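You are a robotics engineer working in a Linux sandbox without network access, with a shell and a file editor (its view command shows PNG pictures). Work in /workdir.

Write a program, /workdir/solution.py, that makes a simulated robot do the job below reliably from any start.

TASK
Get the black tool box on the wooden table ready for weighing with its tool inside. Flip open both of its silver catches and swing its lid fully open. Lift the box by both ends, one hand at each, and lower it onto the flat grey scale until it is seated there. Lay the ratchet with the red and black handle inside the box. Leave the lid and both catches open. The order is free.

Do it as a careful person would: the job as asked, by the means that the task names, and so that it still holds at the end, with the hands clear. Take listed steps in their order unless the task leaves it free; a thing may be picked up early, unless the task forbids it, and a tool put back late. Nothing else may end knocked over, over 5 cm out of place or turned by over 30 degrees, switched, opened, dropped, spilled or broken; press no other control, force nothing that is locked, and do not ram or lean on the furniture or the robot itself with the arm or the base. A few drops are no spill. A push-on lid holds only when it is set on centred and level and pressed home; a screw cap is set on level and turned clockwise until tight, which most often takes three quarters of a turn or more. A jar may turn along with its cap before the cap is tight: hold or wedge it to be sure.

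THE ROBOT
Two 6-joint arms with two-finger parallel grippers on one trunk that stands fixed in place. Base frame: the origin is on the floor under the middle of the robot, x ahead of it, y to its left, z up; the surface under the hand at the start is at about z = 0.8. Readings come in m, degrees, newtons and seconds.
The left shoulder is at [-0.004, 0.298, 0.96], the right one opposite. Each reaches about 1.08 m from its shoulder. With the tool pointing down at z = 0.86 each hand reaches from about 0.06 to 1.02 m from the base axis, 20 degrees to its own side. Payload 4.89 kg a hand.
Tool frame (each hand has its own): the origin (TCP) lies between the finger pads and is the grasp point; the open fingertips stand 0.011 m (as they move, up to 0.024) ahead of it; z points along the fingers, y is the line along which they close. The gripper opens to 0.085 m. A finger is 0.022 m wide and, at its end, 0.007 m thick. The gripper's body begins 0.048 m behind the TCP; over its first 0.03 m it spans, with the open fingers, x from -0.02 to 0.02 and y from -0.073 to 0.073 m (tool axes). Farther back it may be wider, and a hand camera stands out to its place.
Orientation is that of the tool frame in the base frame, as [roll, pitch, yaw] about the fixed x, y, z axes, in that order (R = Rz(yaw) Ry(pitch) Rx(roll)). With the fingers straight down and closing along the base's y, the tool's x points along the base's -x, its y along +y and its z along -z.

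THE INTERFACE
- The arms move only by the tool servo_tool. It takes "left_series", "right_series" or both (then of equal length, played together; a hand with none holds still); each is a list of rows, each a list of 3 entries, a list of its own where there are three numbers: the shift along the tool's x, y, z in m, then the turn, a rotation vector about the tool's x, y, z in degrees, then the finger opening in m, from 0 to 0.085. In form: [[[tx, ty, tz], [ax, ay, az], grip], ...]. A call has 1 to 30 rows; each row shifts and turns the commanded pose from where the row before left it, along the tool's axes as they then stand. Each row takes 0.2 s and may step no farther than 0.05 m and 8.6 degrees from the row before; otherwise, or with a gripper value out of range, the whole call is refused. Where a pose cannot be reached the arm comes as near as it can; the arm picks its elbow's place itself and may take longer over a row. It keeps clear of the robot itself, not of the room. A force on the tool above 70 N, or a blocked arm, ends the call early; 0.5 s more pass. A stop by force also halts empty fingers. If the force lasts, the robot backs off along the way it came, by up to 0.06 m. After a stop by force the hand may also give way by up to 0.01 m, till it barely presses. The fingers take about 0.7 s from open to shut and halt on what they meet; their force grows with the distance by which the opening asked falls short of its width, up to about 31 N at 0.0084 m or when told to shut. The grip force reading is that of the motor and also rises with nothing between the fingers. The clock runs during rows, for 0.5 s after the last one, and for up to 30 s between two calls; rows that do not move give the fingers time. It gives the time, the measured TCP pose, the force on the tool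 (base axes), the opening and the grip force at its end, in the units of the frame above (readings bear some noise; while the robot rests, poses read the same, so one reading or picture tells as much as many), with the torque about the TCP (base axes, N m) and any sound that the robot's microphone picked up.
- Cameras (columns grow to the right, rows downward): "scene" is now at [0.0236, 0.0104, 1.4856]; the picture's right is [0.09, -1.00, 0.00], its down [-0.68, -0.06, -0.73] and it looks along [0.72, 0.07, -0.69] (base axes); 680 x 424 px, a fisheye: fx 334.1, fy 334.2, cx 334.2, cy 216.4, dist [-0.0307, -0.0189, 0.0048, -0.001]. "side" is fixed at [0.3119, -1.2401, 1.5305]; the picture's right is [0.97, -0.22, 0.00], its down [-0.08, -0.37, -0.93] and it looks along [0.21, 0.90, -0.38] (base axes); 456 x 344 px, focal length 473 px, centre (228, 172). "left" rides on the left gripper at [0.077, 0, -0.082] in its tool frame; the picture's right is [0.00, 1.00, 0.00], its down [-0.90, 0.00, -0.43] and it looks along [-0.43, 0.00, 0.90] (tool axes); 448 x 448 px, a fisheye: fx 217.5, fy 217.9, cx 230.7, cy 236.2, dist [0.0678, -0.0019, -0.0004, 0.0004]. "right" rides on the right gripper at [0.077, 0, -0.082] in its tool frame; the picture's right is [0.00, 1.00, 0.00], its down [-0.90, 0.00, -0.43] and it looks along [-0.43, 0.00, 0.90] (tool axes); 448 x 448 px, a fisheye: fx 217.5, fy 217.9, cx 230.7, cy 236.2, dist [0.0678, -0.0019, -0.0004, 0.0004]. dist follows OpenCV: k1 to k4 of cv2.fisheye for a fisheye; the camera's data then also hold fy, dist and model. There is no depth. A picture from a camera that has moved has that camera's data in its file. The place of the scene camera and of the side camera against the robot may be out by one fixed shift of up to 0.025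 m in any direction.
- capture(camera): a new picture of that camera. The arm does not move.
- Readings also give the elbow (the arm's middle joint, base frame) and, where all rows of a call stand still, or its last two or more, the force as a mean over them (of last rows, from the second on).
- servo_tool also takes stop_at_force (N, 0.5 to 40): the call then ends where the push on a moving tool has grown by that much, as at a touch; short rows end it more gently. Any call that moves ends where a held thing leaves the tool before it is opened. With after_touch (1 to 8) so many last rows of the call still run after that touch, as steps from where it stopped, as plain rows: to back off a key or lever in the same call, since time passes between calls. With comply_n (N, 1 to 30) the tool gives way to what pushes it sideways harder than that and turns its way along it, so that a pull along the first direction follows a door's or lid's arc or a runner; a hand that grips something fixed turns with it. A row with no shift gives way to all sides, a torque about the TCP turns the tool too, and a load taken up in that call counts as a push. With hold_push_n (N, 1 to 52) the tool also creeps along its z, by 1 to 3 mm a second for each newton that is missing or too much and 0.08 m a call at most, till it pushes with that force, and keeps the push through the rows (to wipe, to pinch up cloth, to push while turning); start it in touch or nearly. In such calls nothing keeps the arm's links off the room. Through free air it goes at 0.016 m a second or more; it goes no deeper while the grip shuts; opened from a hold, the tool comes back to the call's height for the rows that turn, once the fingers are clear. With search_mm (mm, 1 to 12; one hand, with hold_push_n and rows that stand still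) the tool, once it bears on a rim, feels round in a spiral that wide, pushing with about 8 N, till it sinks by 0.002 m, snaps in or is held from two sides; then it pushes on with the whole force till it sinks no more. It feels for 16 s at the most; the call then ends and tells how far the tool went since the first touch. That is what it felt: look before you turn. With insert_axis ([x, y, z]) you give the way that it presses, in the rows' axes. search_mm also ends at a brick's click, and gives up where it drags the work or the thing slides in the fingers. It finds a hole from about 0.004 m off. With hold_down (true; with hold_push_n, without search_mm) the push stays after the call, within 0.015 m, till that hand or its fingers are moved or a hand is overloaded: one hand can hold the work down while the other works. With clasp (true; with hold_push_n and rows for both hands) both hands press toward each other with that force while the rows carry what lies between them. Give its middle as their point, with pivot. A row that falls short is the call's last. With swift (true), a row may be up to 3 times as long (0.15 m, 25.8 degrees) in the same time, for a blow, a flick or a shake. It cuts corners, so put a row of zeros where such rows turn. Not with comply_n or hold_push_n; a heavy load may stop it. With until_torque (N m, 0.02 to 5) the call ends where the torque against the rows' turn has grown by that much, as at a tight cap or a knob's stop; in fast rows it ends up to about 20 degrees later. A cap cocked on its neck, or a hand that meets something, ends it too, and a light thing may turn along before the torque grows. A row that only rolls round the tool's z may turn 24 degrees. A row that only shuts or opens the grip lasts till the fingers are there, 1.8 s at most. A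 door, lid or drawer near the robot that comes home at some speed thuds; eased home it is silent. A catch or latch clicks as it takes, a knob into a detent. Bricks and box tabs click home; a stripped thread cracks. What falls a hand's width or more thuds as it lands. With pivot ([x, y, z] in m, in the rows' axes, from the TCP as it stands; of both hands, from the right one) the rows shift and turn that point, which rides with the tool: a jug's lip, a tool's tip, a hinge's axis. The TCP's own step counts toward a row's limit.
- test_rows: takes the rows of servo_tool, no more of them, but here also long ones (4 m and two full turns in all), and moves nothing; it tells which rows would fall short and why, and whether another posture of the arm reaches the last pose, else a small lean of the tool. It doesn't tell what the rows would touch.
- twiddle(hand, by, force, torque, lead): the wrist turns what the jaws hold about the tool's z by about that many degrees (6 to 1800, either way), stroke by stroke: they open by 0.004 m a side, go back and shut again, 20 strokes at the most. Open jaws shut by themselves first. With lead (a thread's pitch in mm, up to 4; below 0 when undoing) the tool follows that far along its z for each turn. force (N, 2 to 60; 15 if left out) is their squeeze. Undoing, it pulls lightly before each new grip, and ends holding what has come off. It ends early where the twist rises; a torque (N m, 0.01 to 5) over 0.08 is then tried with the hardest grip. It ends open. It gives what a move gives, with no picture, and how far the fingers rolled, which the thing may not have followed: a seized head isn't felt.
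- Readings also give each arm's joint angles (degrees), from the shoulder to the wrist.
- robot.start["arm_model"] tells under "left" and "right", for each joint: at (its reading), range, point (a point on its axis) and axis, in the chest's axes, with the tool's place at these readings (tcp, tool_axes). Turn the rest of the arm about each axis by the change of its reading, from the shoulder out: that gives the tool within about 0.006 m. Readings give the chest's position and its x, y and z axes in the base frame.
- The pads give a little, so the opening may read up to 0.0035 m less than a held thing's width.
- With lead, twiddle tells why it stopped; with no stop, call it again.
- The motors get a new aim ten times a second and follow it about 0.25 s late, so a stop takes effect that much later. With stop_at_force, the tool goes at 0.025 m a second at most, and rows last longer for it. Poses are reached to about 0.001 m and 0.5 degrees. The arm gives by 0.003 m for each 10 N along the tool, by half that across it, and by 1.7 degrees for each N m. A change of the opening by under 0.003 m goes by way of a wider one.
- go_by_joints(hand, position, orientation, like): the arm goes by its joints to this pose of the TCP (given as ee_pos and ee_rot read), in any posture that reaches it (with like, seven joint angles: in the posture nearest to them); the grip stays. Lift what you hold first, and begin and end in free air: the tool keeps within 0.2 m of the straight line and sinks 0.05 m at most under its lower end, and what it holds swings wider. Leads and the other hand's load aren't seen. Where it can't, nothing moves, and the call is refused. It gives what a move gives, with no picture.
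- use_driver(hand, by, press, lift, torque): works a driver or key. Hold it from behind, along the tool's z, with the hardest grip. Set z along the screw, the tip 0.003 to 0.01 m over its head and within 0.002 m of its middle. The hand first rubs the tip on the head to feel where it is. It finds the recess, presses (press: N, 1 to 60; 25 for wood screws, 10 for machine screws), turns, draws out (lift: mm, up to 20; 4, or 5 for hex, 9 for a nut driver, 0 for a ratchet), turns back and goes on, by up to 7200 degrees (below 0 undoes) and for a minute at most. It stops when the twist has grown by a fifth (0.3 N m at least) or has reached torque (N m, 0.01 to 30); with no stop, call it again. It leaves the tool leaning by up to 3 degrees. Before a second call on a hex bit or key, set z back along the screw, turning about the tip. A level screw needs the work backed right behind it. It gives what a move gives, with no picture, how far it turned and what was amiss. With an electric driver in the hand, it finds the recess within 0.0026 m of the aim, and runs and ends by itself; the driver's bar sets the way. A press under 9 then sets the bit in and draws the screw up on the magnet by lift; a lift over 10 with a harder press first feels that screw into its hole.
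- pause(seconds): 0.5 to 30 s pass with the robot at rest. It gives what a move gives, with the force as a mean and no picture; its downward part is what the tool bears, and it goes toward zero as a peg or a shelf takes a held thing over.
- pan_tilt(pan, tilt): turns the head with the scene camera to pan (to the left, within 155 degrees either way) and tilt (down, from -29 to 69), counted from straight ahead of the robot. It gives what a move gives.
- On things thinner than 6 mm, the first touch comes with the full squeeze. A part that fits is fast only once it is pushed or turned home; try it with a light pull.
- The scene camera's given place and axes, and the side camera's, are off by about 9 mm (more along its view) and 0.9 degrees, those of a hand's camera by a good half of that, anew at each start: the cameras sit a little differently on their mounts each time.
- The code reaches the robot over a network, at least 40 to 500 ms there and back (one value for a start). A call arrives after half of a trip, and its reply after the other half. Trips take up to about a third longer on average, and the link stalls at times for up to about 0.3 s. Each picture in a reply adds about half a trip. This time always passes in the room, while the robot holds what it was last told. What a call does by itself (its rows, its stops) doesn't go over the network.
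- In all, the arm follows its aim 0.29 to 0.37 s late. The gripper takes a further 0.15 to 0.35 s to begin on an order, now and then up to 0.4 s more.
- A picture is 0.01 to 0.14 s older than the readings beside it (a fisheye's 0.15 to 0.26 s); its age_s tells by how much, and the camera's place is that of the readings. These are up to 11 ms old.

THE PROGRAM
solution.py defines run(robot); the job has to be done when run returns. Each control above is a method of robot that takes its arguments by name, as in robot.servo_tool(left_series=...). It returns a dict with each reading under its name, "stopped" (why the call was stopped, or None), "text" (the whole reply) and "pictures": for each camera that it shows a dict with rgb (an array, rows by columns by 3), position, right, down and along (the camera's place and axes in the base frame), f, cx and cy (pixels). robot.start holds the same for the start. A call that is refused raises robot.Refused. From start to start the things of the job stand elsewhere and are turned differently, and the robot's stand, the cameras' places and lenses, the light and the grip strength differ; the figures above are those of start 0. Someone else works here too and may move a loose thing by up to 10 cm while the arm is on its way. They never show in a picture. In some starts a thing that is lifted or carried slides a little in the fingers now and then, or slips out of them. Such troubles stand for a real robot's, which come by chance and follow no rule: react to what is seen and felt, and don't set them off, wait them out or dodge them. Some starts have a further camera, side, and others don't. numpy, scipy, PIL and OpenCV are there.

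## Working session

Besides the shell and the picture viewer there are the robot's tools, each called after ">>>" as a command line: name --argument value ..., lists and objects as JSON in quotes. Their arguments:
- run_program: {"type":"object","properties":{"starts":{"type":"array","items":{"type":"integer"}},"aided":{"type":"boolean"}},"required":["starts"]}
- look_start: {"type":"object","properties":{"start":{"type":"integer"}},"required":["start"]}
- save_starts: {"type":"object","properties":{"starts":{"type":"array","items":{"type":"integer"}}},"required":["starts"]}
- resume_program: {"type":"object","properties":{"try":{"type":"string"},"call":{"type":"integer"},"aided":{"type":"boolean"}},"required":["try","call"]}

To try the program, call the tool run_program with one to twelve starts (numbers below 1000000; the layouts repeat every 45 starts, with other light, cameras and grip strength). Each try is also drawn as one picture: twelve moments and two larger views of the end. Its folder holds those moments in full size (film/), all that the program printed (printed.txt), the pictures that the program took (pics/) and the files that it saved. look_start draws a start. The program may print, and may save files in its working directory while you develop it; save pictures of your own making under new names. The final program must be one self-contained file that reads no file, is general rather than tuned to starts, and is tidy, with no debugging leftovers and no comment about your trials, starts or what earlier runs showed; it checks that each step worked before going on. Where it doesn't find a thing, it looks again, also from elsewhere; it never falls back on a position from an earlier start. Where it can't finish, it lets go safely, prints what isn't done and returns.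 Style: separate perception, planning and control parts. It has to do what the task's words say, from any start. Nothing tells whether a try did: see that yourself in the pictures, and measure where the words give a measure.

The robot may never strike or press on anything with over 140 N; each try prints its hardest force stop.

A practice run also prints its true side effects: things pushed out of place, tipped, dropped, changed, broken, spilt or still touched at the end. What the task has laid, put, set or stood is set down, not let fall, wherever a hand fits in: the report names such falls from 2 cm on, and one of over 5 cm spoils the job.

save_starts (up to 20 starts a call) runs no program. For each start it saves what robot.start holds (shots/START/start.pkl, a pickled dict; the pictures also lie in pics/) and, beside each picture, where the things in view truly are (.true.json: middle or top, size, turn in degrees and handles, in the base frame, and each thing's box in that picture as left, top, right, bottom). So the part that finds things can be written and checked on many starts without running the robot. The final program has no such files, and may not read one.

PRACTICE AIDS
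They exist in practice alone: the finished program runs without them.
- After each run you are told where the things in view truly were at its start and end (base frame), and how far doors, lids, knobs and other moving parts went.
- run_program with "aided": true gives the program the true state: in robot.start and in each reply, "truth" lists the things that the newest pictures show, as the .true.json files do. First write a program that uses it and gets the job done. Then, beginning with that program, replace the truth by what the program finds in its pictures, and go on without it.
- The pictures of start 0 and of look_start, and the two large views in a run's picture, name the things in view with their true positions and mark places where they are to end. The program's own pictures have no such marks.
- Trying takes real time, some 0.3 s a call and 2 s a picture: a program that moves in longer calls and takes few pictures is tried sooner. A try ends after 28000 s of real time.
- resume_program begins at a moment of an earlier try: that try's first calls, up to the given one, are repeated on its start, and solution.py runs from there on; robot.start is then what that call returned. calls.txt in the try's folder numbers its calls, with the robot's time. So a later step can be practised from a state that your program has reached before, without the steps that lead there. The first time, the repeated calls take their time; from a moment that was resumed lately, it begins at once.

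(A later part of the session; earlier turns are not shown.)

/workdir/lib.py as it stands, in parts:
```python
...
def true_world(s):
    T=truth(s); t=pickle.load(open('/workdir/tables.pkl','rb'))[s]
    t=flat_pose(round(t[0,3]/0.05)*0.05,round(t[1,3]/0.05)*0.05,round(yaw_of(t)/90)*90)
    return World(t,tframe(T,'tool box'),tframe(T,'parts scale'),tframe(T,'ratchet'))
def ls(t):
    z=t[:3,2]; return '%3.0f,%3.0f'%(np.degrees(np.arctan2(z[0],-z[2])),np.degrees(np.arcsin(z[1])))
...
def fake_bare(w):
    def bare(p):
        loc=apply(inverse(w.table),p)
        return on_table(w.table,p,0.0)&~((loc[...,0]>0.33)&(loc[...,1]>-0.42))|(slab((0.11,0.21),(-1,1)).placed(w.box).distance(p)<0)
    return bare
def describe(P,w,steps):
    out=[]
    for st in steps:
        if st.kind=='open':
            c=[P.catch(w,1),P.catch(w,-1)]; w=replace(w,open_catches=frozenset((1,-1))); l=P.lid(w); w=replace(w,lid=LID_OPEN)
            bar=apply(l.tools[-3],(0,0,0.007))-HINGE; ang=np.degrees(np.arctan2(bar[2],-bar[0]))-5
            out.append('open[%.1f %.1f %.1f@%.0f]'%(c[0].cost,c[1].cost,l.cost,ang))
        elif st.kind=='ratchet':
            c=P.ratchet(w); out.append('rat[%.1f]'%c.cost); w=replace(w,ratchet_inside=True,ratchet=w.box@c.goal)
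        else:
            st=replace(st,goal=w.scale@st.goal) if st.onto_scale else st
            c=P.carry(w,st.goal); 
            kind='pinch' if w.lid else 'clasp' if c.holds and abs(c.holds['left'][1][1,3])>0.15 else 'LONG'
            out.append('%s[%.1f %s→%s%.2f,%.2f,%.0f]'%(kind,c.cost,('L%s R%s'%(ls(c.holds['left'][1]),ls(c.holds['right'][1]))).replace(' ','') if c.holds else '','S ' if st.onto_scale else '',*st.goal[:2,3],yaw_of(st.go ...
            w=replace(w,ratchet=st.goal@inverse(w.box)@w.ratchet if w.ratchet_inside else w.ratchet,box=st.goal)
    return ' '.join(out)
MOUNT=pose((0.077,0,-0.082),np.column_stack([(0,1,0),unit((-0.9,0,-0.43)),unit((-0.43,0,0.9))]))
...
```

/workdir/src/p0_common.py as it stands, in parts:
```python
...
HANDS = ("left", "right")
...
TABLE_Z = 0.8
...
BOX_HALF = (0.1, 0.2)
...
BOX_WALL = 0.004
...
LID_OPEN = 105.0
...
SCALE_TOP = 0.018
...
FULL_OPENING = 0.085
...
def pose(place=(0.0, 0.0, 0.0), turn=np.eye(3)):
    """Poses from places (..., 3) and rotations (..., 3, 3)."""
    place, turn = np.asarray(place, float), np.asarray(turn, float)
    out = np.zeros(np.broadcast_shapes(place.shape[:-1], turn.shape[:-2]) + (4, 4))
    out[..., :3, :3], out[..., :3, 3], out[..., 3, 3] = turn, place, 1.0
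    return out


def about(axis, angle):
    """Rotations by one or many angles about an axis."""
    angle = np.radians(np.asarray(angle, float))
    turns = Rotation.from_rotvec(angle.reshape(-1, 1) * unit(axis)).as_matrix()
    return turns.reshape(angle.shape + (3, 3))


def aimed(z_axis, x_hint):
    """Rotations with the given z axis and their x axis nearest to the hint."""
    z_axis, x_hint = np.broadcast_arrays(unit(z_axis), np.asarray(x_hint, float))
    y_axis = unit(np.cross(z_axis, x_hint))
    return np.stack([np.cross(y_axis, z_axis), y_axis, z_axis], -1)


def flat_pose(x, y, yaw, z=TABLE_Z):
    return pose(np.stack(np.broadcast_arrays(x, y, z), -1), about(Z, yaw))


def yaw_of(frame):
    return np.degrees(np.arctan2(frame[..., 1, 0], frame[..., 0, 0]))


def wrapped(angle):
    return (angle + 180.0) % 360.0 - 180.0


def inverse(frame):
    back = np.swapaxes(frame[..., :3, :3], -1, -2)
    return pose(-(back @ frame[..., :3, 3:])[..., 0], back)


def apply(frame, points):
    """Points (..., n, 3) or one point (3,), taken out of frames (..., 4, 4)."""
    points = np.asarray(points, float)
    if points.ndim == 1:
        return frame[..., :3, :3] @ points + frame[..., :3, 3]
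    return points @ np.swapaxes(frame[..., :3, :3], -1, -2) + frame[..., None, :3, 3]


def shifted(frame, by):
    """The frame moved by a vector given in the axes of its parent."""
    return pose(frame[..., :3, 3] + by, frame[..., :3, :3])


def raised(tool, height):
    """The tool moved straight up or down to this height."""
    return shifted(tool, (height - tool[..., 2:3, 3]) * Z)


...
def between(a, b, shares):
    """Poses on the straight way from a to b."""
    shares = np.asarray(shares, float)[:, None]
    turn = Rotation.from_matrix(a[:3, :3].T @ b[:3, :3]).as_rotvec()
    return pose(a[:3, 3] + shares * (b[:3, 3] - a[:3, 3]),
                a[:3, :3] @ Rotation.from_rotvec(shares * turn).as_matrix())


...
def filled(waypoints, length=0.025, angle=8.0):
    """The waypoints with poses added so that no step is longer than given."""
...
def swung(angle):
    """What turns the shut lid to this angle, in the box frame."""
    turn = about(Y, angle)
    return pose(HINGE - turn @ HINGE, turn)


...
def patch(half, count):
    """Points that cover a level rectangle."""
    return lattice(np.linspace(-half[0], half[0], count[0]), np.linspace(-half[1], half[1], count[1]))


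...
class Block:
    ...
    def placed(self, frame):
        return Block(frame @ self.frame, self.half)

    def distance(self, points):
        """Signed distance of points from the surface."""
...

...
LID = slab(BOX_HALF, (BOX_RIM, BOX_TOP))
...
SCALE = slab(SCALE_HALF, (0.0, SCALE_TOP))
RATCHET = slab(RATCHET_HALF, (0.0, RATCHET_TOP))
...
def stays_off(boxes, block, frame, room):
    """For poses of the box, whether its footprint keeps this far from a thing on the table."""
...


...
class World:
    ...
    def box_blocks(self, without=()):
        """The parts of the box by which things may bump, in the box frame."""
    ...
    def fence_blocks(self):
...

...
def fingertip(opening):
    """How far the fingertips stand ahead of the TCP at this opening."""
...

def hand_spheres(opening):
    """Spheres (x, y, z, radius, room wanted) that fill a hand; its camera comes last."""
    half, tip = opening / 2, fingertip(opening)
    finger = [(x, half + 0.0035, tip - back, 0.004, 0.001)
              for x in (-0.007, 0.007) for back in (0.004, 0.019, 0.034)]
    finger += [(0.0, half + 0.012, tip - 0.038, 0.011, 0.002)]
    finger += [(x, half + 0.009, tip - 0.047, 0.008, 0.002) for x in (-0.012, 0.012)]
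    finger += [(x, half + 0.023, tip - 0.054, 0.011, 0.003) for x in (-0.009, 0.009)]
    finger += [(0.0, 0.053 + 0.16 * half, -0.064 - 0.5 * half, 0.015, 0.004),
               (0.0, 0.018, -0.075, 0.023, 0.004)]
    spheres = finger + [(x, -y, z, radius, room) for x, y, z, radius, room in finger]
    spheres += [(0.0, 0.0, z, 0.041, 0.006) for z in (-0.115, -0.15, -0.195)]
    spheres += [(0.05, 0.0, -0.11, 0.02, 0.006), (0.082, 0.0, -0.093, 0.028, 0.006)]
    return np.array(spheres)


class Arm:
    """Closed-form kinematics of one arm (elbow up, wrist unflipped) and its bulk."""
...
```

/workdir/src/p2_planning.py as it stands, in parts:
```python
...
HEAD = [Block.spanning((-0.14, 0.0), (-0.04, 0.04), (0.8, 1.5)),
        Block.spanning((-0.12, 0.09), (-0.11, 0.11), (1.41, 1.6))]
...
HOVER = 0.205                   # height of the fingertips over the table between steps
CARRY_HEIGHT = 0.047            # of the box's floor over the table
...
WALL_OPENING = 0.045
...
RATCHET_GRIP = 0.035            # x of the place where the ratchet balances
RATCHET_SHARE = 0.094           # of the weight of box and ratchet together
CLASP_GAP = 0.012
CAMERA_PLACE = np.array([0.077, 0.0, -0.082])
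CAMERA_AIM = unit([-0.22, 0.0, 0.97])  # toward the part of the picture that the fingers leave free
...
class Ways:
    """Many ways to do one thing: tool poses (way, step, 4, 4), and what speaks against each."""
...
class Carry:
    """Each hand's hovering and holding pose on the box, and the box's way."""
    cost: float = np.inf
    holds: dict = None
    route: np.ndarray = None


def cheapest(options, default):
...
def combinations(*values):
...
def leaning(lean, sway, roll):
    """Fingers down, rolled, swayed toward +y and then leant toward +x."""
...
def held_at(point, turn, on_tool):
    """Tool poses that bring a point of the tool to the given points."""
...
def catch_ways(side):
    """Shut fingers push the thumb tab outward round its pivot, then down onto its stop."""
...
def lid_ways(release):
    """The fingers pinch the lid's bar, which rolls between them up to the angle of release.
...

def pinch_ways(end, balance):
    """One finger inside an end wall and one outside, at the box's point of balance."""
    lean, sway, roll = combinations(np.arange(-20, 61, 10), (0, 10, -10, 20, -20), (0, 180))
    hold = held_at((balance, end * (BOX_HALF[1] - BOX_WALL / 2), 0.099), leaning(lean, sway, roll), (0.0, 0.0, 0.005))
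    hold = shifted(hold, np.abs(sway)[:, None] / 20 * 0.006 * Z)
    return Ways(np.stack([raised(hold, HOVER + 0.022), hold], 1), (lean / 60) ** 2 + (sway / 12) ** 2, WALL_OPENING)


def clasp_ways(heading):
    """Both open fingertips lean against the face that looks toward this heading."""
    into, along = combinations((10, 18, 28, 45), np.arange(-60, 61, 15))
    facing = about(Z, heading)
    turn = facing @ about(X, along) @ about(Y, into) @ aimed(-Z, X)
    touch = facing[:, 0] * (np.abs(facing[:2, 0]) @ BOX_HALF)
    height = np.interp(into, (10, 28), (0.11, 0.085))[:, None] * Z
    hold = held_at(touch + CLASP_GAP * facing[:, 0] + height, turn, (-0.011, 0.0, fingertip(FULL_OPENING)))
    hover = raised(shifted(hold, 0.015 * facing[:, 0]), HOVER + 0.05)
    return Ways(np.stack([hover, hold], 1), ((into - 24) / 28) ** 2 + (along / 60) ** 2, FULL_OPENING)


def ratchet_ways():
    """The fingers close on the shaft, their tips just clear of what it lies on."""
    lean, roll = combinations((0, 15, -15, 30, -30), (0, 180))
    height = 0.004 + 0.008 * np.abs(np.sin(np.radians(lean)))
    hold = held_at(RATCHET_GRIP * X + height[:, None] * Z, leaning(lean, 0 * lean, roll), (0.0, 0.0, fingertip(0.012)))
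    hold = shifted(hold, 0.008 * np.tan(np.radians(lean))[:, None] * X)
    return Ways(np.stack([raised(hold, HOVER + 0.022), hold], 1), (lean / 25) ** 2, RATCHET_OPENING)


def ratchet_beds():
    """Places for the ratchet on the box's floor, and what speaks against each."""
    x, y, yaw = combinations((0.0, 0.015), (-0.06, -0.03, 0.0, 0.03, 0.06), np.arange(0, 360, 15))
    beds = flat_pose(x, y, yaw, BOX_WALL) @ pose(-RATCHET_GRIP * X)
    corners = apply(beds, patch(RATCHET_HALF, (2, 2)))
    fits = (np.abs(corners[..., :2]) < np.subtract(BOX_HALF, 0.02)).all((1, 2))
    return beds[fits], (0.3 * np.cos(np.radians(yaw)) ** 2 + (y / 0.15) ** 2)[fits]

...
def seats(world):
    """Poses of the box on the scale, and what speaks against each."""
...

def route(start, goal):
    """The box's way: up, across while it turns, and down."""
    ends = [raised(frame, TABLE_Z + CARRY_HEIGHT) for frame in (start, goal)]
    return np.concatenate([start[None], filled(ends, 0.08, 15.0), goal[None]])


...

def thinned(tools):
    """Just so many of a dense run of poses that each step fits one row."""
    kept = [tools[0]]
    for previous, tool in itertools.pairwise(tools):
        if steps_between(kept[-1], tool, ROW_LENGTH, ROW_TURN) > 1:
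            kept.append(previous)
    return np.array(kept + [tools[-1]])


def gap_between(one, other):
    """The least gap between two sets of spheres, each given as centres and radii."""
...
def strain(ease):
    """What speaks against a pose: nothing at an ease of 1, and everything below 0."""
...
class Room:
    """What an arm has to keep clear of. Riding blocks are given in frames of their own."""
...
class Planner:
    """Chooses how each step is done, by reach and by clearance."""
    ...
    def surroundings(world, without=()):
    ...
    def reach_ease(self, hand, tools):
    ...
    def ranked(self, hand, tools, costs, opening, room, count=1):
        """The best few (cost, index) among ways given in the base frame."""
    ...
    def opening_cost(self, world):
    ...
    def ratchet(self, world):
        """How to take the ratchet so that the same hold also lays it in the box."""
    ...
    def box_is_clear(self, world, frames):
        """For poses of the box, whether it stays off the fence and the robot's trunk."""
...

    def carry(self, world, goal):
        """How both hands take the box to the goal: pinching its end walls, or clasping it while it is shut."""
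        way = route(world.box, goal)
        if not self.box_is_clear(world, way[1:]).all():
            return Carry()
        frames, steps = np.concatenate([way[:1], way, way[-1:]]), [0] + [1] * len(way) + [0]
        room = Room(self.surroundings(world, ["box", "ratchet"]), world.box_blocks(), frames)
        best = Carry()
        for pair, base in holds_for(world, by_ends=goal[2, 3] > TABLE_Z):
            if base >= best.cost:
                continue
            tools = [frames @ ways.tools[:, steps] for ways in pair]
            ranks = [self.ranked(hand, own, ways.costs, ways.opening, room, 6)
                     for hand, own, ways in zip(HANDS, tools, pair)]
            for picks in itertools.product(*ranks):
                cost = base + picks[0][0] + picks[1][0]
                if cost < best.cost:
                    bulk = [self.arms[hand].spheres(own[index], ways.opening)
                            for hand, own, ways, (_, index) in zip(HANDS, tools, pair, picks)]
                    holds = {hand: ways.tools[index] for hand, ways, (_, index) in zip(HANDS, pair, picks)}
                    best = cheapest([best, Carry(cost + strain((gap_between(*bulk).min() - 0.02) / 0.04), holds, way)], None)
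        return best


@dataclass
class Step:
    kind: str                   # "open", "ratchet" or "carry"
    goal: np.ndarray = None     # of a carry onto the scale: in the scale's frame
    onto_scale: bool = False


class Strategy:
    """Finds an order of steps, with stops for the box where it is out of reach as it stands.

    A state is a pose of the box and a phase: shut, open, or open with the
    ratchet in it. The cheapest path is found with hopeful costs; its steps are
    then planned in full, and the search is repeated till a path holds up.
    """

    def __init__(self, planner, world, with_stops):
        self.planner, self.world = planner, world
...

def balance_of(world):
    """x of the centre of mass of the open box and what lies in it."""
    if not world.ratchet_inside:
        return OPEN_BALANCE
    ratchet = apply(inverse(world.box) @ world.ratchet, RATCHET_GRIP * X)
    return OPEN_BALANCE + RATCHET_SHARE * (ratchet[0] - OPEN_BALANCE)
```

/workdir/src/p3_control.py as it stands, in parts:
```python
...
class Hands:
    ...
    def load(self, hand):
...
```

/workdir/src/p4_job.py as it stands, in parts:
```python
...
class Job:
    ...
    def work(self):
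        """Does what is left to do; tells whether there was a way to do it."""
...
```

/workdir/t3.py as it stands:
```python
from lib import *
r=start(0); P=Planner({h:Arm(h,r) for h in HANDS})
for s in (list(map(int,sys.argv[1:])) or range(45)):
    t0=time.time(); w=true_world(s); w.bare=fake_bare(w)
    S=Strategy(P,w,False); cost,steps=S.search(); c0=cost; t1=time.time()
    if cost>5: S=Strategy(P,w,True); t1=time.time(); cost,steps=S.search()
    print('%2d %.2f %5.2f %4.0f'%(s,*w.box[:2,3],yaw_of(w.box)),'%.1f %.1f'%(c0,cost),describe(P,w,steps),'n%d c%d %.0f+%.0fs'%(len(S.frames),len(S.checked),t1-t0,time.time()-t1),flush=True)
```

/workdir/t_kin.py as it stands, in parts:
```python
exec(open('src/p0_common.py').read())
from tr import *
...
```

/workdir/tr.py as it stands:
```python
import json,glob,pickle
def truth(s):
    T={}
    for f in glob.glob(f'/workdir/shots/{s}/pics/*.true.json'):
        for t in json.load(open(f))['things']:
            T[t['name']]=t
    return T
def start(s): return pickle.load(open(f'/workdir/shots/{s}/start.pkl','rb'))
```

View /workdir/pics/a.png

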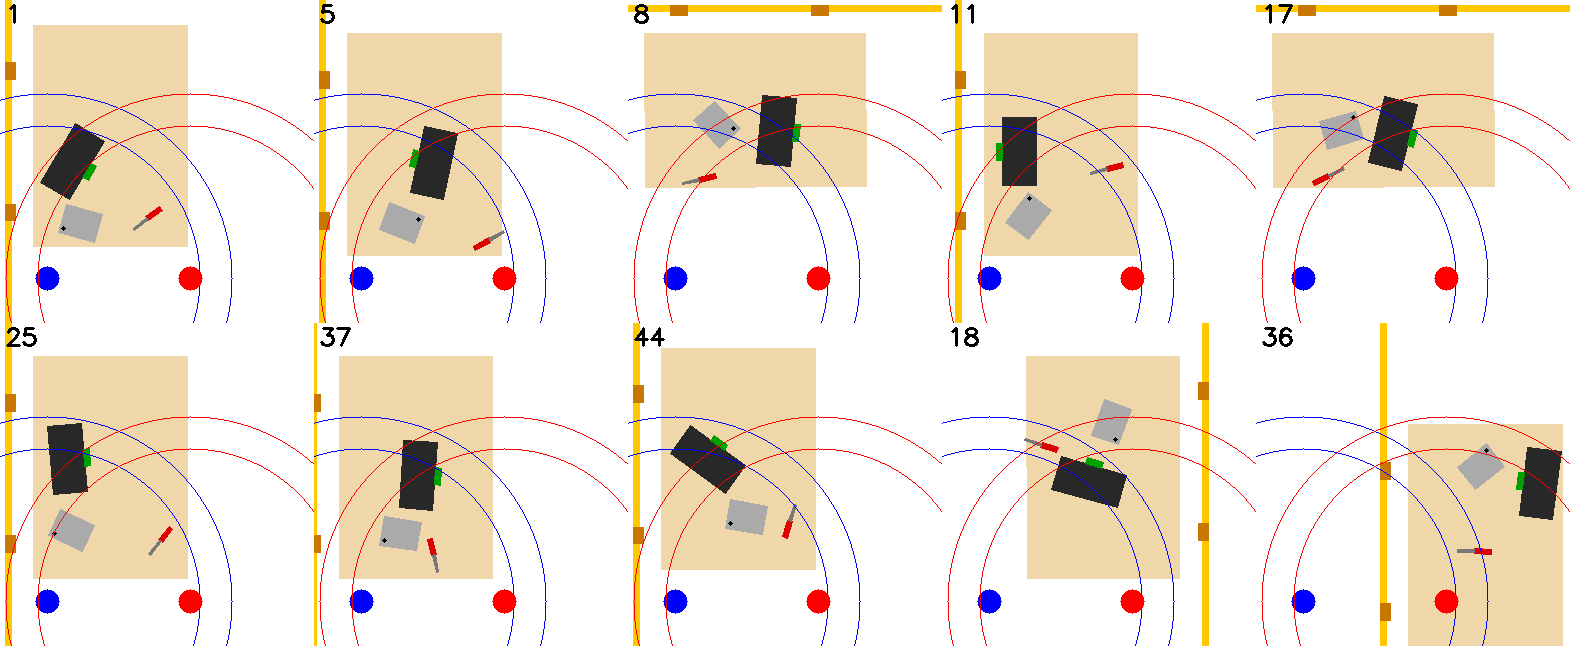

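```bash
cd /workdir; sed -n 92,98p runs/012_start23/calls.txt | cut -c1-300; ls runs/012_start23/film runs/012_start23/pics | tr '\n' ' '; python3 - <<'E'
from lib import *
p=json.load(open(sorted(glob.glob('runs/012_start23/pics/*right.json'))[-3]))
for f in sorted(glob.glob('runs/012_start23/pics/*right.json'))[-5:]:
    p=json.load(open(f))
    eye=pose(p['position'],np.column_stack([p['right'],p['down'],p['along']])); tool=eye@inverse(MOUNT)
    loc=inverse(flat_pose(0.691,0.039,86))@tool
    print(f,loc[:3,3],loc[:3,0],loc[:3,2])
E
```

```text
92 266.8 s capture
93 267.0 s capture
94 274.3 s servo_tool
95 275.3 s servo_tool
96 277.1 s servo_tool
97 280.7 s servo_tool
98 283.5 s servo_tool
runs/012_start23/film: 00_0s.png 01_29s.png 02_56s.png 03_83s.png 04_114s.png 05_146s.png 06_182s.png 07_220s.png 08_251s.png 09_287s.png 10_300s.png 11_332s.png  runs/012_start23/pics: 000_left.json 000_left.png 000_right.json 000_right.png 000_scene.json 000_scene.png 000_side.json 000_side.png 004_left.json 004_left.png 007_left.json 007_left.png 011_right.json 011_right.png 014_right.json 014_right.png 018_scene.json 018_scene.png 019_left.json 019_left.png 020_right.json 020_right.png 023_right.json 023_right.png 033_left.json 033_left.png 045_right.json 045_right.png 057_right.json 057_right.png 058_scene.json 058_scene.png 060_right.json 060_right.png 063_right.json 063_right.png 074_scene.json 074_scene.png 075_left.json 075_left.png 076_right.json 076_right.png 079_right.json 079_right.png 081_right.json 081_right.png 089_right.json 089_right.png 090_scene.json 090_scene.png 097_right.json 097_right.png 101_scene.json 101_scene.png 102_left.json 102_left.png 103_right.json 103_right.png 112_scene.json 112_scene.png 113_left.json 113_left.png 114_right.json 114_right.png 118_scene.json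 118_scene.png 119_left.json 119_left.png 120_right.json 120_right.png 128_scene.json 128_scene.png 130_scene.json 130_scene.png 132_scene.json 132_scene.png 134_scene.json 134_scene.png 136_scene.json 136_scene.png 148_scene.json 148_scene.png 149_left.json 149_left.png 150_right.json 150_right.png 154_scene.json 154_scene.png 155_left.json 155_left.png 156_right.json 156_right.png runs/012_start23/pics/103_right.json [ 0.0362 -0.1993  0.2267] [ 0.6386 -0.0018  0.7695] [ 0.7695  0.002  -0.6386]
runs/012_start23/pics/114_right.json [-0.34    0.3661  0.4578] [-0.0676  0.9977 -0.0007] [ 0.0078 -0.0001 -0.9999]
runs/012_start23/pics/120_right.json [ 0.04   -0.1971  0.2262] [0.6456 0.0013 0.7637] [ 0.7637  0.0063 -0.6457]
runs/012_start23/pics/150_right.json [0.0556 0.1608 0.2467] [ 0.6287 -0.0704  0.7745] [ 0.772  -0.065  -0.6325]
runs/012_start23/pics/156_right.json [-0.3401  0.3662  0.4558] [-0.0649  0.9978  0.0075] [ 0.0153  0.0085 -0.9999]
```

View /workdir/runs/012_start23/film.png

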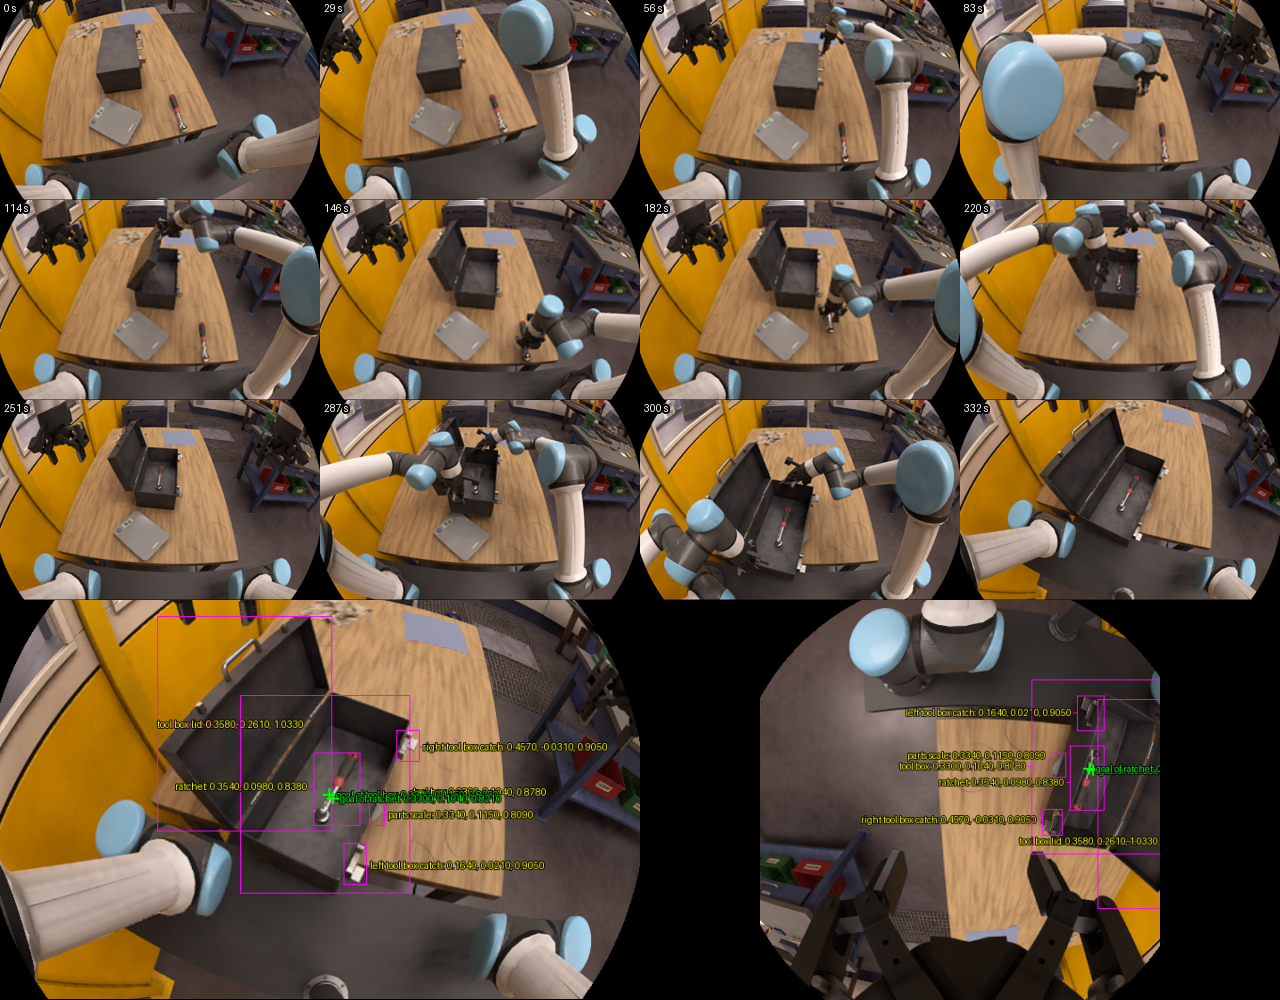

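```bash
cd /workdir; cp -r src /tmp/src_w3; python3 - <<'E'
import re
p='src/p0_common.py'; s=open(p).read()
s=s.replace("""    spheres += [(0.0, 0.0, z, 0.041, 0.006) for z in (-0.115, -0.15, -0.195)]
""","""    spheres += [(0.0, 0.0, z, 0.041, 0.006) for z in (-0.115, -0.15, -0.195)]
    spheres += [(-0.038, 0.0, -0.093, 0.016, 0.002)]
""")
open(p,'w').write(s)

p='src/p2_planning.py'; s=open(p).read()
a=s.index('def pinch_ways'); b=s.index('def ratchet_ways')
s=s[:a]+'''def pinch_ways(end, balance):
    """One finger inside an end wall and one outside, at the box's point of balance."""
    lean, sway, roll = combinations(np.arange(-20, 51, 10), (0, 10, -10, 20, -20), (0, 180))
    hold = held_at((balance, end * (BOX_HALF[1] - BOX_WALL / 2), 0.099), leaning(lean, sway, roll), (0.0, 0.0, 0.005))
    hold = shifted(hold, np.maximum(0.0003 * np.abs(sway), 0.0007 * (lean - 35))[:, None] * Z)
    tools = np.stack([raised(hold, HOVER + 0.022), hold, hold], 1)
    return Ways(tools, (lean / 55) ** 2 + (sway / 16) ** 2, WALL_OPENING)


def clasp_ways(heading, y=0.0):
    """Both open fingertips lean against the face that looks toward this heading.

    On a long face, y tells where along it. There the hand may stand upright, and so stays higher.
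    """
    into, along = combinations((0, 10, 18, 28, 45) if y else (10, 18, 28, 45), np.arange(-60, 61, 15))
    facing = about(Z, heading)
    turn, outward = facing @ about(X, along) @ about(Y, into) @ aimed(-Z, X), facing[:, 0]
    height = np.interp(into, (0, 28), (0.135, 0.115)) if y else np.interp(into, (10, 28), (0.11, 0.085))
    touch = outward * (np.abs(outward[:2]) @ BOX_HALF) + y * Y + height[:, None] * Z
    hold = held_at(touch + CLASP_GAP * outward, turn, (-0.011, 0.0, fingertip(FULL_OPENING)))
    ready = shifted(hold, 0.009 * outward)
    tools = np.stack([raised(shifted(ready, 0.012 * outward), HOVER + 0.05), ready, hold], 1)
    return Ways(tools, ((into - 24) / (40 if y else 28)) ** 2 + (along / 60) ** 2, FULL_OPENING)


def fitting(ways, world):
    """Those of the ways to hold the box that meet no part of it on the way down."""
    hover, ready, hold = ways.tools.swapaxes(0, 1)
    path = [shifted(ready, share * (hover - ready)[:, :3, 3]) for share in np.linspace(0, 1, 15)]
    spheres = hand_spheres(ways.opening)
    centres = apply(np.array([*path, hold]), spheres[:, :3])
    clear = np.all([part.distance(centres) > spheres[:, 3] + spheres[:, 4] for part in world.box_blocks()], (0, 1, 3))
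    return Ways(ways.tools[clear], ways.costs[clear], ways.opening)


'''+s[b:]
s=s.replace("CLASP_GAP = 0.012\n","CLASP_GAP = 0.003               # between fingertips and box where a clasp begins\n")
a=s.index('def route('); b=s.index('def thinned')
s=s[:a]+'''def route(start, goal, slides):
    """The box's way: straight over the table, or up, across while it turns, and down."""
    if slides:
        return filled([start, goal], 0.04, 10.0)
    ends = [raised(frame, TABLE_Z + CARRY_HEIGHT) for frame in (start, goal)]
    return np.concatenate([start[None], filled(ends, 0.08, 15.0), goal[None]])


def holds_for(world, may_slide):
    """Ways to hold the box as (ways of the left and the right hand, cost, whether it only slides).

    It is lifted by its two ends alone. Clasped across one end, it is just slid.
    """
    if world.lid:
        kinds = [([pinch_ways(end, balance_of(world)) for end in (1, -1)], 1.0, False)]
    else:
        kinds = [([clasp_ways(90), clasp_ways(270)], 1.6, False)]
        if may_slide and not world.on_scale:
            kinds += [([clasp_ways(0, y), clasp_ways(180, y)], 2.5, True) for y in (0.124, -0.124)]
    return [([fitting(ways, world) for ways in pair][::order], cost, slides)
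            for pair, cost, slides in kinds for order in (1, -1)]


def has_room(world, frames):
    """For poses of the box on the table, whether only bare wood lies under it."""
    room = world.bare(apply(frames, patch(np.add(BOX_HALF, 0.012), (7, 13)))).all(-1)
    room[room] = stays_off(frames[room], SCALE, world.scale, 0.02)
    if not world.ratchet_inside:
        room[room] = stays_off(frames[room], RATCHET, world.ratchet, 0.02)
    return room


'''+s[b:]
s=s.replace('''    """Each hand's hovering and holding pose on the box, and the box's way."""
    cost: float = np.inf
    holds: dict = None
    route: np.ndarray = None
''','''    """Each hand's hovering, ready and holding pose on the box."""
    cost: float = np.inf
    holds: dict = None
    slides: bool = False
''')
a=s.index('    def carry(self, world, goal):'); b=s.index('def balance_of')
s=s[:a]+'''    def carry(self, world, goal):
        """How both hands take the box to the goal: pinching its end walls, or clasping it while it is shut."""
        best = Carry()
        for pair, base, slides in holds_for(world, may_slide=goal[2, 3] < TABLE_Z + SCALE_TOP / 2):
            way = route(world.box, goal, slides)
            if base >= best.cost or not self.box_is_clear(world, way[1:]).all():
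                continue
            if slides and not has_room(world, way[1:]).all():
                continue
            frames, steps = np.concatenate([way[:1], way, way[-1:]]), [0] + [2] * len(way) + [0]
            room = Room(self.surroundings(world, ["box", "ratchet"]), world.box_blocks(), frames)
            tools = [frames @ ways.tools[:, steps] for ways in pair]
            ranks = [self.ranked(hand, own, ways.costs, ways.opening, room, 6)
                     for hand, own, ways in zip(HANDS, tools, pair)]
            for picks in itertools.product(*ranks):
                cost = base + picks[0][0] + picks[1][0]
                if cost < best.cost:
                    bulk = [self.arms[hand].spheres(own[index], ways.opening)
                            for hand, own, ways, (_, index) in zip(HANDS, tools, pair, picks)]
                    holds = {hand: ways.tools[index] for hand, ways, (_, index) in zip(HANDS, pair, picks)}
                    cost += strain((gap_between(*bulk).min() - 0.02) / 0.04)
                    best = cheapest([best, Carry(cost, holds, slides)], None)
        return best


@dataclass
class Step:
    kind: str                   # "open", "ratchet" or "carry"
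    goal: np.ndarray = None     # of a carry onto the scale: in the scale's frame
    onto_scale: bool = False


class Strategy:
    """Finds the order of the steps, and a first stop for a box that stands awkwardly.

    The box passes three phases: shut, open, and open with the ratchet in it.
    Its poses are numbered: where it stands, the stops, then the seats on the
    scale. All plans are rated by hopeful costs; the steps of the best one are
    planned in full, which corrects their costs, till a good plan holds up.
    """

    def __init__(self, planner, world, with_stops):
        self.planner, self.world = planner, world
        self.phase = 2 if world.ratchet_inside else 1 if world.lid else 0
        stops, stop_costs = self._stops() if with_stops else (np.zeros((0, 4, 4)), [])
        seat_frames, seat_costs = seats(world)
        self.frames = np.concatenate([world.box[None], stops, seat_frames])
        self.places = 1 + len(stops)
        self.seat_costs = np.concatenate([np.zeros(self.places), seat_costs])
        self.first = np.concatenate([[0.0], stop_costs])
        self.work = [self._opening_costs(), 0.3 * (np.arange(len(self.frames)) >= self.places)]
        covered = np.where(stays_off(seat_frames, RATCHET, world.ratchet, 0.02), 0.0, np.inf)
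        pinches = self._carry_costs(self._world_at(0, 2), self.frames[:self.places], seat_frames) + seat_costs
        clasps = pinches if self.phase else self._carry_costs(world, self.frames[:self.places], seat_frames) + seat_costs
        self.carries = [clasps + covered + 2.5, pinches + covered, pinches]
        self.checked = set()

    def _stops(self):
        """Poses on the table that the box may be taken to, and the hopeful costs of that."""
        world = self.world
        grid = itertools.product(np.arange(0.36, 1.0, 0.05), np.arange(-0.9, 0.5, 0.05), np.arange(0, 360, 15))
        frames = flat_pose(*np.array(list(grid)).T)
        frames = frames[has_room(world, frames)]
        costs = self._carry_costs(world, world.box[None], frames, may_slide=True)[0]
        return frames[np.isfinite(costs)], costs[np.isfinite(costs)]

    def _world_at(self, node, phase):
        world = replace(self.world, box=self.frames[node])
        if phase > 0:
            world = replace(world, lid=LID_OPEN, open_catches=frozenset((1, -1)))
        if phase > 1:
            inside = inverse(self.world.box) @ world.ratchet if world.ratchet_inside else pose(-RATCHET_GRIP * X)
            world = replace(world, ratchet_inside=True, ratchet=world.box @ inside)
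        return world

    def _hold_costs(self, hand, ways, world, frames):
        """Half of the cost of each way to hold the box, at each of these poses."""
        tools = frames[:, None] @ ways.tools[:, 2]
        costs = ways.costs / 2 + strain(self.planner.reach_ease(hand, tools))
        nodes, picks = np.nonzero(np.isfinite(costs))
        for some in np.array_split(np.arange(len(nodes)), len(nodes) // 2000 + 1):
            room = Room(HEAD + world.fence_blocks(), [LID.placed(swung(world.lid))], frames[nodes[some]])
            ease = self.planner.ease(hand, tools[nodes[some], picks[some]], ways.opening, room)
            costs[nodes[some], picks[some]] += strain(ease)
        return costs

    def _carry_costs(self, world, starts, goals, may_slide=False):
        """Hopeful costs of taking the box from each start to each goal, judged by the two poses alone."""
        best = np.full((len(starts), len(goals)), np.inf)
        clear = self.planner.box_is_clear(world, goals)
        turns = wrapped(yaw_of(goals) - yaw_of(starts)[:, None])
        for pair, base, slides in holds_for(world, may_slide):
            total = np.where(clear, base, np.inf) + np.zeros_like(best)
            if slides:
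                total += [[0.0 if has_room(world, between(start, goal, (0.25, 0.5, 0.75))).all() else np.inf
                           for goal in goals] for start in starts]
            for hand, ways in zip(HANDS, pair):
                rows, columns = (np.flatnonzero(np.isfinite(total).any(axis)) for axis in (1, 0))
                takes = self._hold_costs(hand, ways, world, starts[rows])
                usable = np.isfinite(takes).any(0)
                leaves = self._hold_costs(hand, Ways(ways.tools[usable], ways.costs[usable], ways.opening), world, goals[columns])
                total[np.ix_(rows, columns)] += (takes[:, None, usable] + leaves).min(-1, initial=np.inf)
            best = np.minimum(best, total)
        return best + (turns / 120) ** 2 + np.linalg.norm((starts[:, None] - goals)[..., :2, 3], axis=-1)

    def _reach_costs(self, ways, steps, stride=1):
        tools = self.frames[:, None, None] @ ways.tools[::stride][:, steps]
        return np.min([(ways.costs[::stride] + strain(self.planner.reach_ease(hand, tools).min(-1))).min(1)
                       for hand in HANDS], 0)

    def _opening_costs(self):
        if self.phase > 0:
            return np.zeros(len(self.frames))
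        costs = np.min([self._reach_costs(ways, [2, -3], 7) for ways, _ in self.planner.lid_ways[::2]], 0)
        for side in {1, -1} - self.world.open_catches:
            costs += self._reach_costs(self.planner.catch_ways[side], [-2])
        costs[0] = 0.0
        return costs

    def _cheapest_plan(self):
        """Its cost and its steps as (phase, pose, goal); only a carry has a goal."""
        totals, count = np.full((3, *self.carries[0].shape), np.inf), self.places
        for phase in range(self.phase, 3):
            before = self.first + sum(costs[:count] for costs in self.work[self.phase:phase])
            totals[phase] = before[:, None] + self.carries[phase] + sum(costs[count:] for costs in self.work[phase:])
        phase, place, seat = np.unravel_index(totals.argmin(), totals.shape)
        return totals.min(), ([(self.phase, 0, place)] * bool(place)
                              + [(earlier, place, None) for earlier in range(self.phase, phase)]
                              + [(phase, place, count + seat)]
                              + [(later, count + seat, None) for later in range(phase, 2)])

    def _near(self, node):
        offsets = inverse(self.frames[node]) @ self.frames
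        return (np.linalg.norm(offsets[:, :2, 3], axis=1) < 0.08) & (np.abs(yaw_of(offsets)) < 16)

    def _check(self, phase, node, goal):
        """Plans one step in full, and corrects its cost and that of the steps like it."""
        planner, world, count = self.planner, self._world_at(node, phase), self.places
        if goal is None:
            costs, entry, similar = self.work[phase], node, self._near(node)
            cost = planner.ratchet(world).cost if phase else planner.opening_cost(world)
        else:
            cost = planner.carry(world, self.frames[goal]).cost + self.seat_costs[goal]
            if goal < count:
                costs, entry, similar = self.first, goal, self._near(goal)[:count]
            else:
                costs, entry = self.carries[phase], (node, goal - count)
                similar = self._near(node)[:count, None] & self._near(goal)[count:]
        rise = max(cost - costs[entry], 0.0)
        costs[similar] += min(rise, 1.0) / 2
        costs[entry] += rise - min(rise, 1.0) / 2
        self.checked.add((phase, node, goal))
        return np.isfinite(cost)

    def _step(self, phase, goal):
        if goal is None:
            return Step("ratchet" if phase else "open")
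        if goal >= self.places:
            return Step("carry", inverse(self.world.scale) @ self.frames[goal], True)
        return Step("carry", self.frames[goal])

    def search(self):
        """The cost and the steps of the best plan that holds up; no steps if there is none."""
        for _ in range(400):
            cost, plan = self._cheapest_plan()
            unchecked = [entry for entry in reversed(plan) if entry not in self.checked]
            if not np.isfinite(cost):
                break
            if not unchecked:
                return cost, [self._step(phase, goal) for phase, _, goal in plan]
            all(self._check(*entry) for entry in unchecked)
        return np.inf, []


def plan_steps(planner, world):
    """The steps that finish the job; a stop on the table is tried where the direct way is poor."""
    plans = [Strategy(planner, world, with_stops=False).search()]
    if plans[0][0] > 5:
        plans.append(Strategy(planner, world, with_stops=True).search())
    return min(plans, key=lambda plan: plan[0])[1]


'''+s[b:]
open(p,'w').write(s)
s=open('lib.py').read()
s=s.replace("kind='pinch' if w.lid else 'clasp' if c.holds and abs(c.holds['left'][1][1,3])>0.15 else 'LONG'","kind='pinch' if w.lid else 'SLIDE' if c.slides else 'clasp'")
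open('lib.py','w').write(s)
E
python3 - <<'E'
from lib import *
w=true_world(1)
for name,W,ww in (('end',clasp_ways(90),w),('back',clasp_ways(0,0.124),w),('front',clasp_ways(180,0.124),w),('pinch',pinch_ways(1,0.04),replace(w,lid=105.,open_catches=frozenset((1,-1))))):
    F=fitting(W,ww); print(name,len(W.costs),len(F.costs),' | '.join(ls(t[2]).replace(' ','') for t in F.tools))
E
timeout 550 python3 t3.py 1 5 8 11 17 25 37 44 18
```

```text
end 36 30 45,-10 | 30,-10 | 15,-10 | -0,-10 | -15,-10 | -30,-10 | -45,-10 | 30,-18 | 15,-18 | -0,-18 | -15,-18 | -30,-18 | 60,-28 | 45,-28 | 30,-28 | 15,-28 | -0,-28 | -15,-28 | -30,-28 | -45,-28 | -60,-28 | 60,-45 | 45,-45 | 30,-45 | 15,-45 | -0,-45 | -15,-45 | -30,-45 | -45,-45 | -60,-45
back 45 35 0,0 | -19,-59 | -14,-44 | -12,-29 | -10,-15 | -10,0 | -10,15 | -12,29 | -14,44 | -33,-55 | -25,-42 | -21,-28 | -19,-14 | -18,0 | -19,14 | -21,28 | -25,42 | -47,-50 | -37,-39 | -32,-26 | -29,-13 | -28,0 | -29,13 | -32,26 | -37,39 | -47,50 | -63,-38 | -55,-30 | -49,-21 | -46,-11 | -45,0 | -46,11 | -49,21 | -55,30 | -63,38
front 45 20 0,0 | 10,-0 | 10,-15 | 12,-29 | 14,-44 | 19,-59 | 18,-0 | 19,-14 | 21,-28 | 25,-42 | 33,-55 | 28,-0 | 29,-13 | 32,-26 | 37,-39 | 55,30 | 49,21 | 46,-11 | 49,-21 | 55,-30
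pinch 80 43 -20,-20 | -10,0 | -10,10 | -10,-10 | -10,20 | -10,-20 | 0,0 | 0,10 | 0,-10 | 0,20 | 0,-20 | 10,0 | 10,10 | 10,-10 | 10,20 | 10,-20 | 10,-20 | 20,0 | 20,0 | 20,10 | 20,10 | 20,-10 | 20,-10 | 20,20 | 20,20 | 20,-20 | 20,-20 | 30,0 | 30,10 | 30,-10 | 30,20 | 30,-20 | 30,-20 | 40,0 | 40,10 | 40,-10 | 40,20 | 40,-20 | 50,0 | 50,10 | 50,-10 | 50,20 | 50,-20
 1 0.75  0.27   59 inf 5.8 SLIDE[3.8 L0,0R18,-0→0.66,0.00,60] open[0.0 0.0 0.3@103] rat[0.0] pinch[1.2 L10,0R10,0→S 0.38,0.21,82] n851 c168 24+24s
 5 0.74 -0.01 -102 9.5 5.4 SLIDE[2.5 L18,-0R-28,0→0.46,-0.10,-45] open[0.0 0.0 0.3@103] rat[0.5] pinch[1.1 L0,0R-10,0→S 0.38,0.20,-59] n1078 c128 18+17s
 8 0.93 -0.17   85 inf 13.0 SLIDE[2.8 L-21,-28R18,-0→0.81,-0.05,30] open[0.0 0.0 1.2@103] rat[0.2] pinch[6.9 L30,-20R30,20→S 0.96,0.18,-9] n111 c62 1+7s
11 0.81  0.24  -90 inf 6.9 SLIDE[3.2 L0,0R-21,28→0.81,0.05,-30] open[0.0 0.0 1.2@103] rat[0.2] pinch[1.4 L30,0R0,0→S 0.42,0.19,-1] n263 c36 7+9s
17 0.92 -0.11   76 inf 6.7 SLIDE[2.8 L-21,-28R18,-0→0.81,-0.05,30] open[0.0 0.0 1.2@103] rat[0.2] pinch[2.2 L20,10R20,10→S 0.91,0.20,-14] n111 c16 1+3s
25 0.90  0.30   95 inf 5.3 SLIDE[2.9 L0,0R29,-13→0.71,0.05,60] open[0.0 0.0 0.4@103] rat[0.0] pinch[1.3 L0,0R30,0→S 0.48,0.26,80] n589 c20 7+4s
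37 0.81  0.09   86 inf 4.9 SLIDE[2.5 L-28,0R18,-0→0.71,-0.15,75] open[0.0 0.0 0.4@103] rat[0.0] pinch[1.5 L-10,0R20,0→S 0.46,0.17,96] n523 c16 9+3s
44 0.90  0.23  144 inf 9.4 SLIDE[3.8 L-28,0R33,-55→0.86,0.10,150] clasp[2.1 L-30,18R-0,-28→S 0.56,-0.01,118] open[0.0 0.0 0.3@103] rat[0.0] n291 c102 5+12s
18 0.76 -0.17  164 inf inf  n243 c0 3+0s
```

```bash
cd /workdir; cat > /tmp/prof.py <<'E'
import sys; sys.path.insert(0,'/workdir')
from lib import *
import cProfile,pstats
r=start(0); P=Planner({h:Arm(h,r) for h in HANDS})
w=true_world(int(sys.argv[1])); w.bare=fake_bare(w)
pr=cProfile.Profile(); pr.enable(); S=Strategy(P,w,True); S.search(); pr.disable()
pstats.Stats(pr).sort_stats('cumtime').print_stats(28)
E
python3 /tmp/prof.py 1 | cut -c1-150 | tail -36
```

```text
         6034313 function calls in 37.359 seconds

   Ordered by: cumulative time
   List reduced from 235 to 28 due to restriction <28>

   ncalls  tottime  percall  cumtime  percall filename:lineno(function)
        1    0.002    0.002   23.868   23.868 <string>:1532(search)
       64    0.001    0.000   23.790    0.372 {built-in method builtins.all}
      232    0.002    0.000   23.790    0.103 <string>:1541(<genexpr>)
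      168    0.016    0.000   23.788    0.142 <string>:1506(_check)
     1879    0.475    0.000   16.639    0.009 <string>:1240(ease)
    47900    7.576    0.000   15.285    0.000 <string>:192(distance)
     1096    0.168    0.000   13.864    0.013 <string>:1262(ranked)
        1    0.001    0.001   13.500   13.500 <string>:1412(__init__)
        3    0.057    0.019   12.220    4.073 <string>:1457(_carry_costs)
       94    0.072    0.001   12.213    0.130 <string>:1371(carry)
        1    0.003    0.003    9.615    9.615 <string>:1428(_stops)
       30    0.001    0.000    9.043    0.301 <string>:1291(opening_cost)
       97    0.074    0.001    8.986    0.093 <string>:1275(choose)
    85935    8.158    0.000    8.402    0.000 <string>:106(apply)
       30    0.004    0.000    8.197    0.273 <string>:1284(lid)
       97    0.017    0.000    7.756    0.080 <string>:1160(holds_for)
      636    0.334    0.001    7.559    0.012 <string>:1106(fitting)
     6305    0.147    0.000    6.526    0.001 <string>:1175(has_room)
     3781    5.389    0.001    6.233    0.002 <string>:1193(gap_between)
       40    0.056    0.001    4.511    0.113 <string>:1446(_hold_costs)
    12611    0.119    0.000    3.600    0.000 <string>:244(stays_off)
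     4265    1.683    0.000    2.896    0.001 <string>:339(joints)
       44    0.008    0.000    2.457    0.056 <string>:1304(ratchet)
     3121    0.440    0.000    2.447    0.001 <string>:386(spheres)
    18916    0.107    0.000    2.438    0.000 <string>:167(patch)
      214    0.014    0.000    2.165    0.010 <string>:1295(lay)
   141328    2.015    0.000    2.015    0.000 {method 'reduce' of 'numpy.ufunc' objects}
     1144    0.012    0.000    1.973    0.002 <string>:1237(reach_ease)
```

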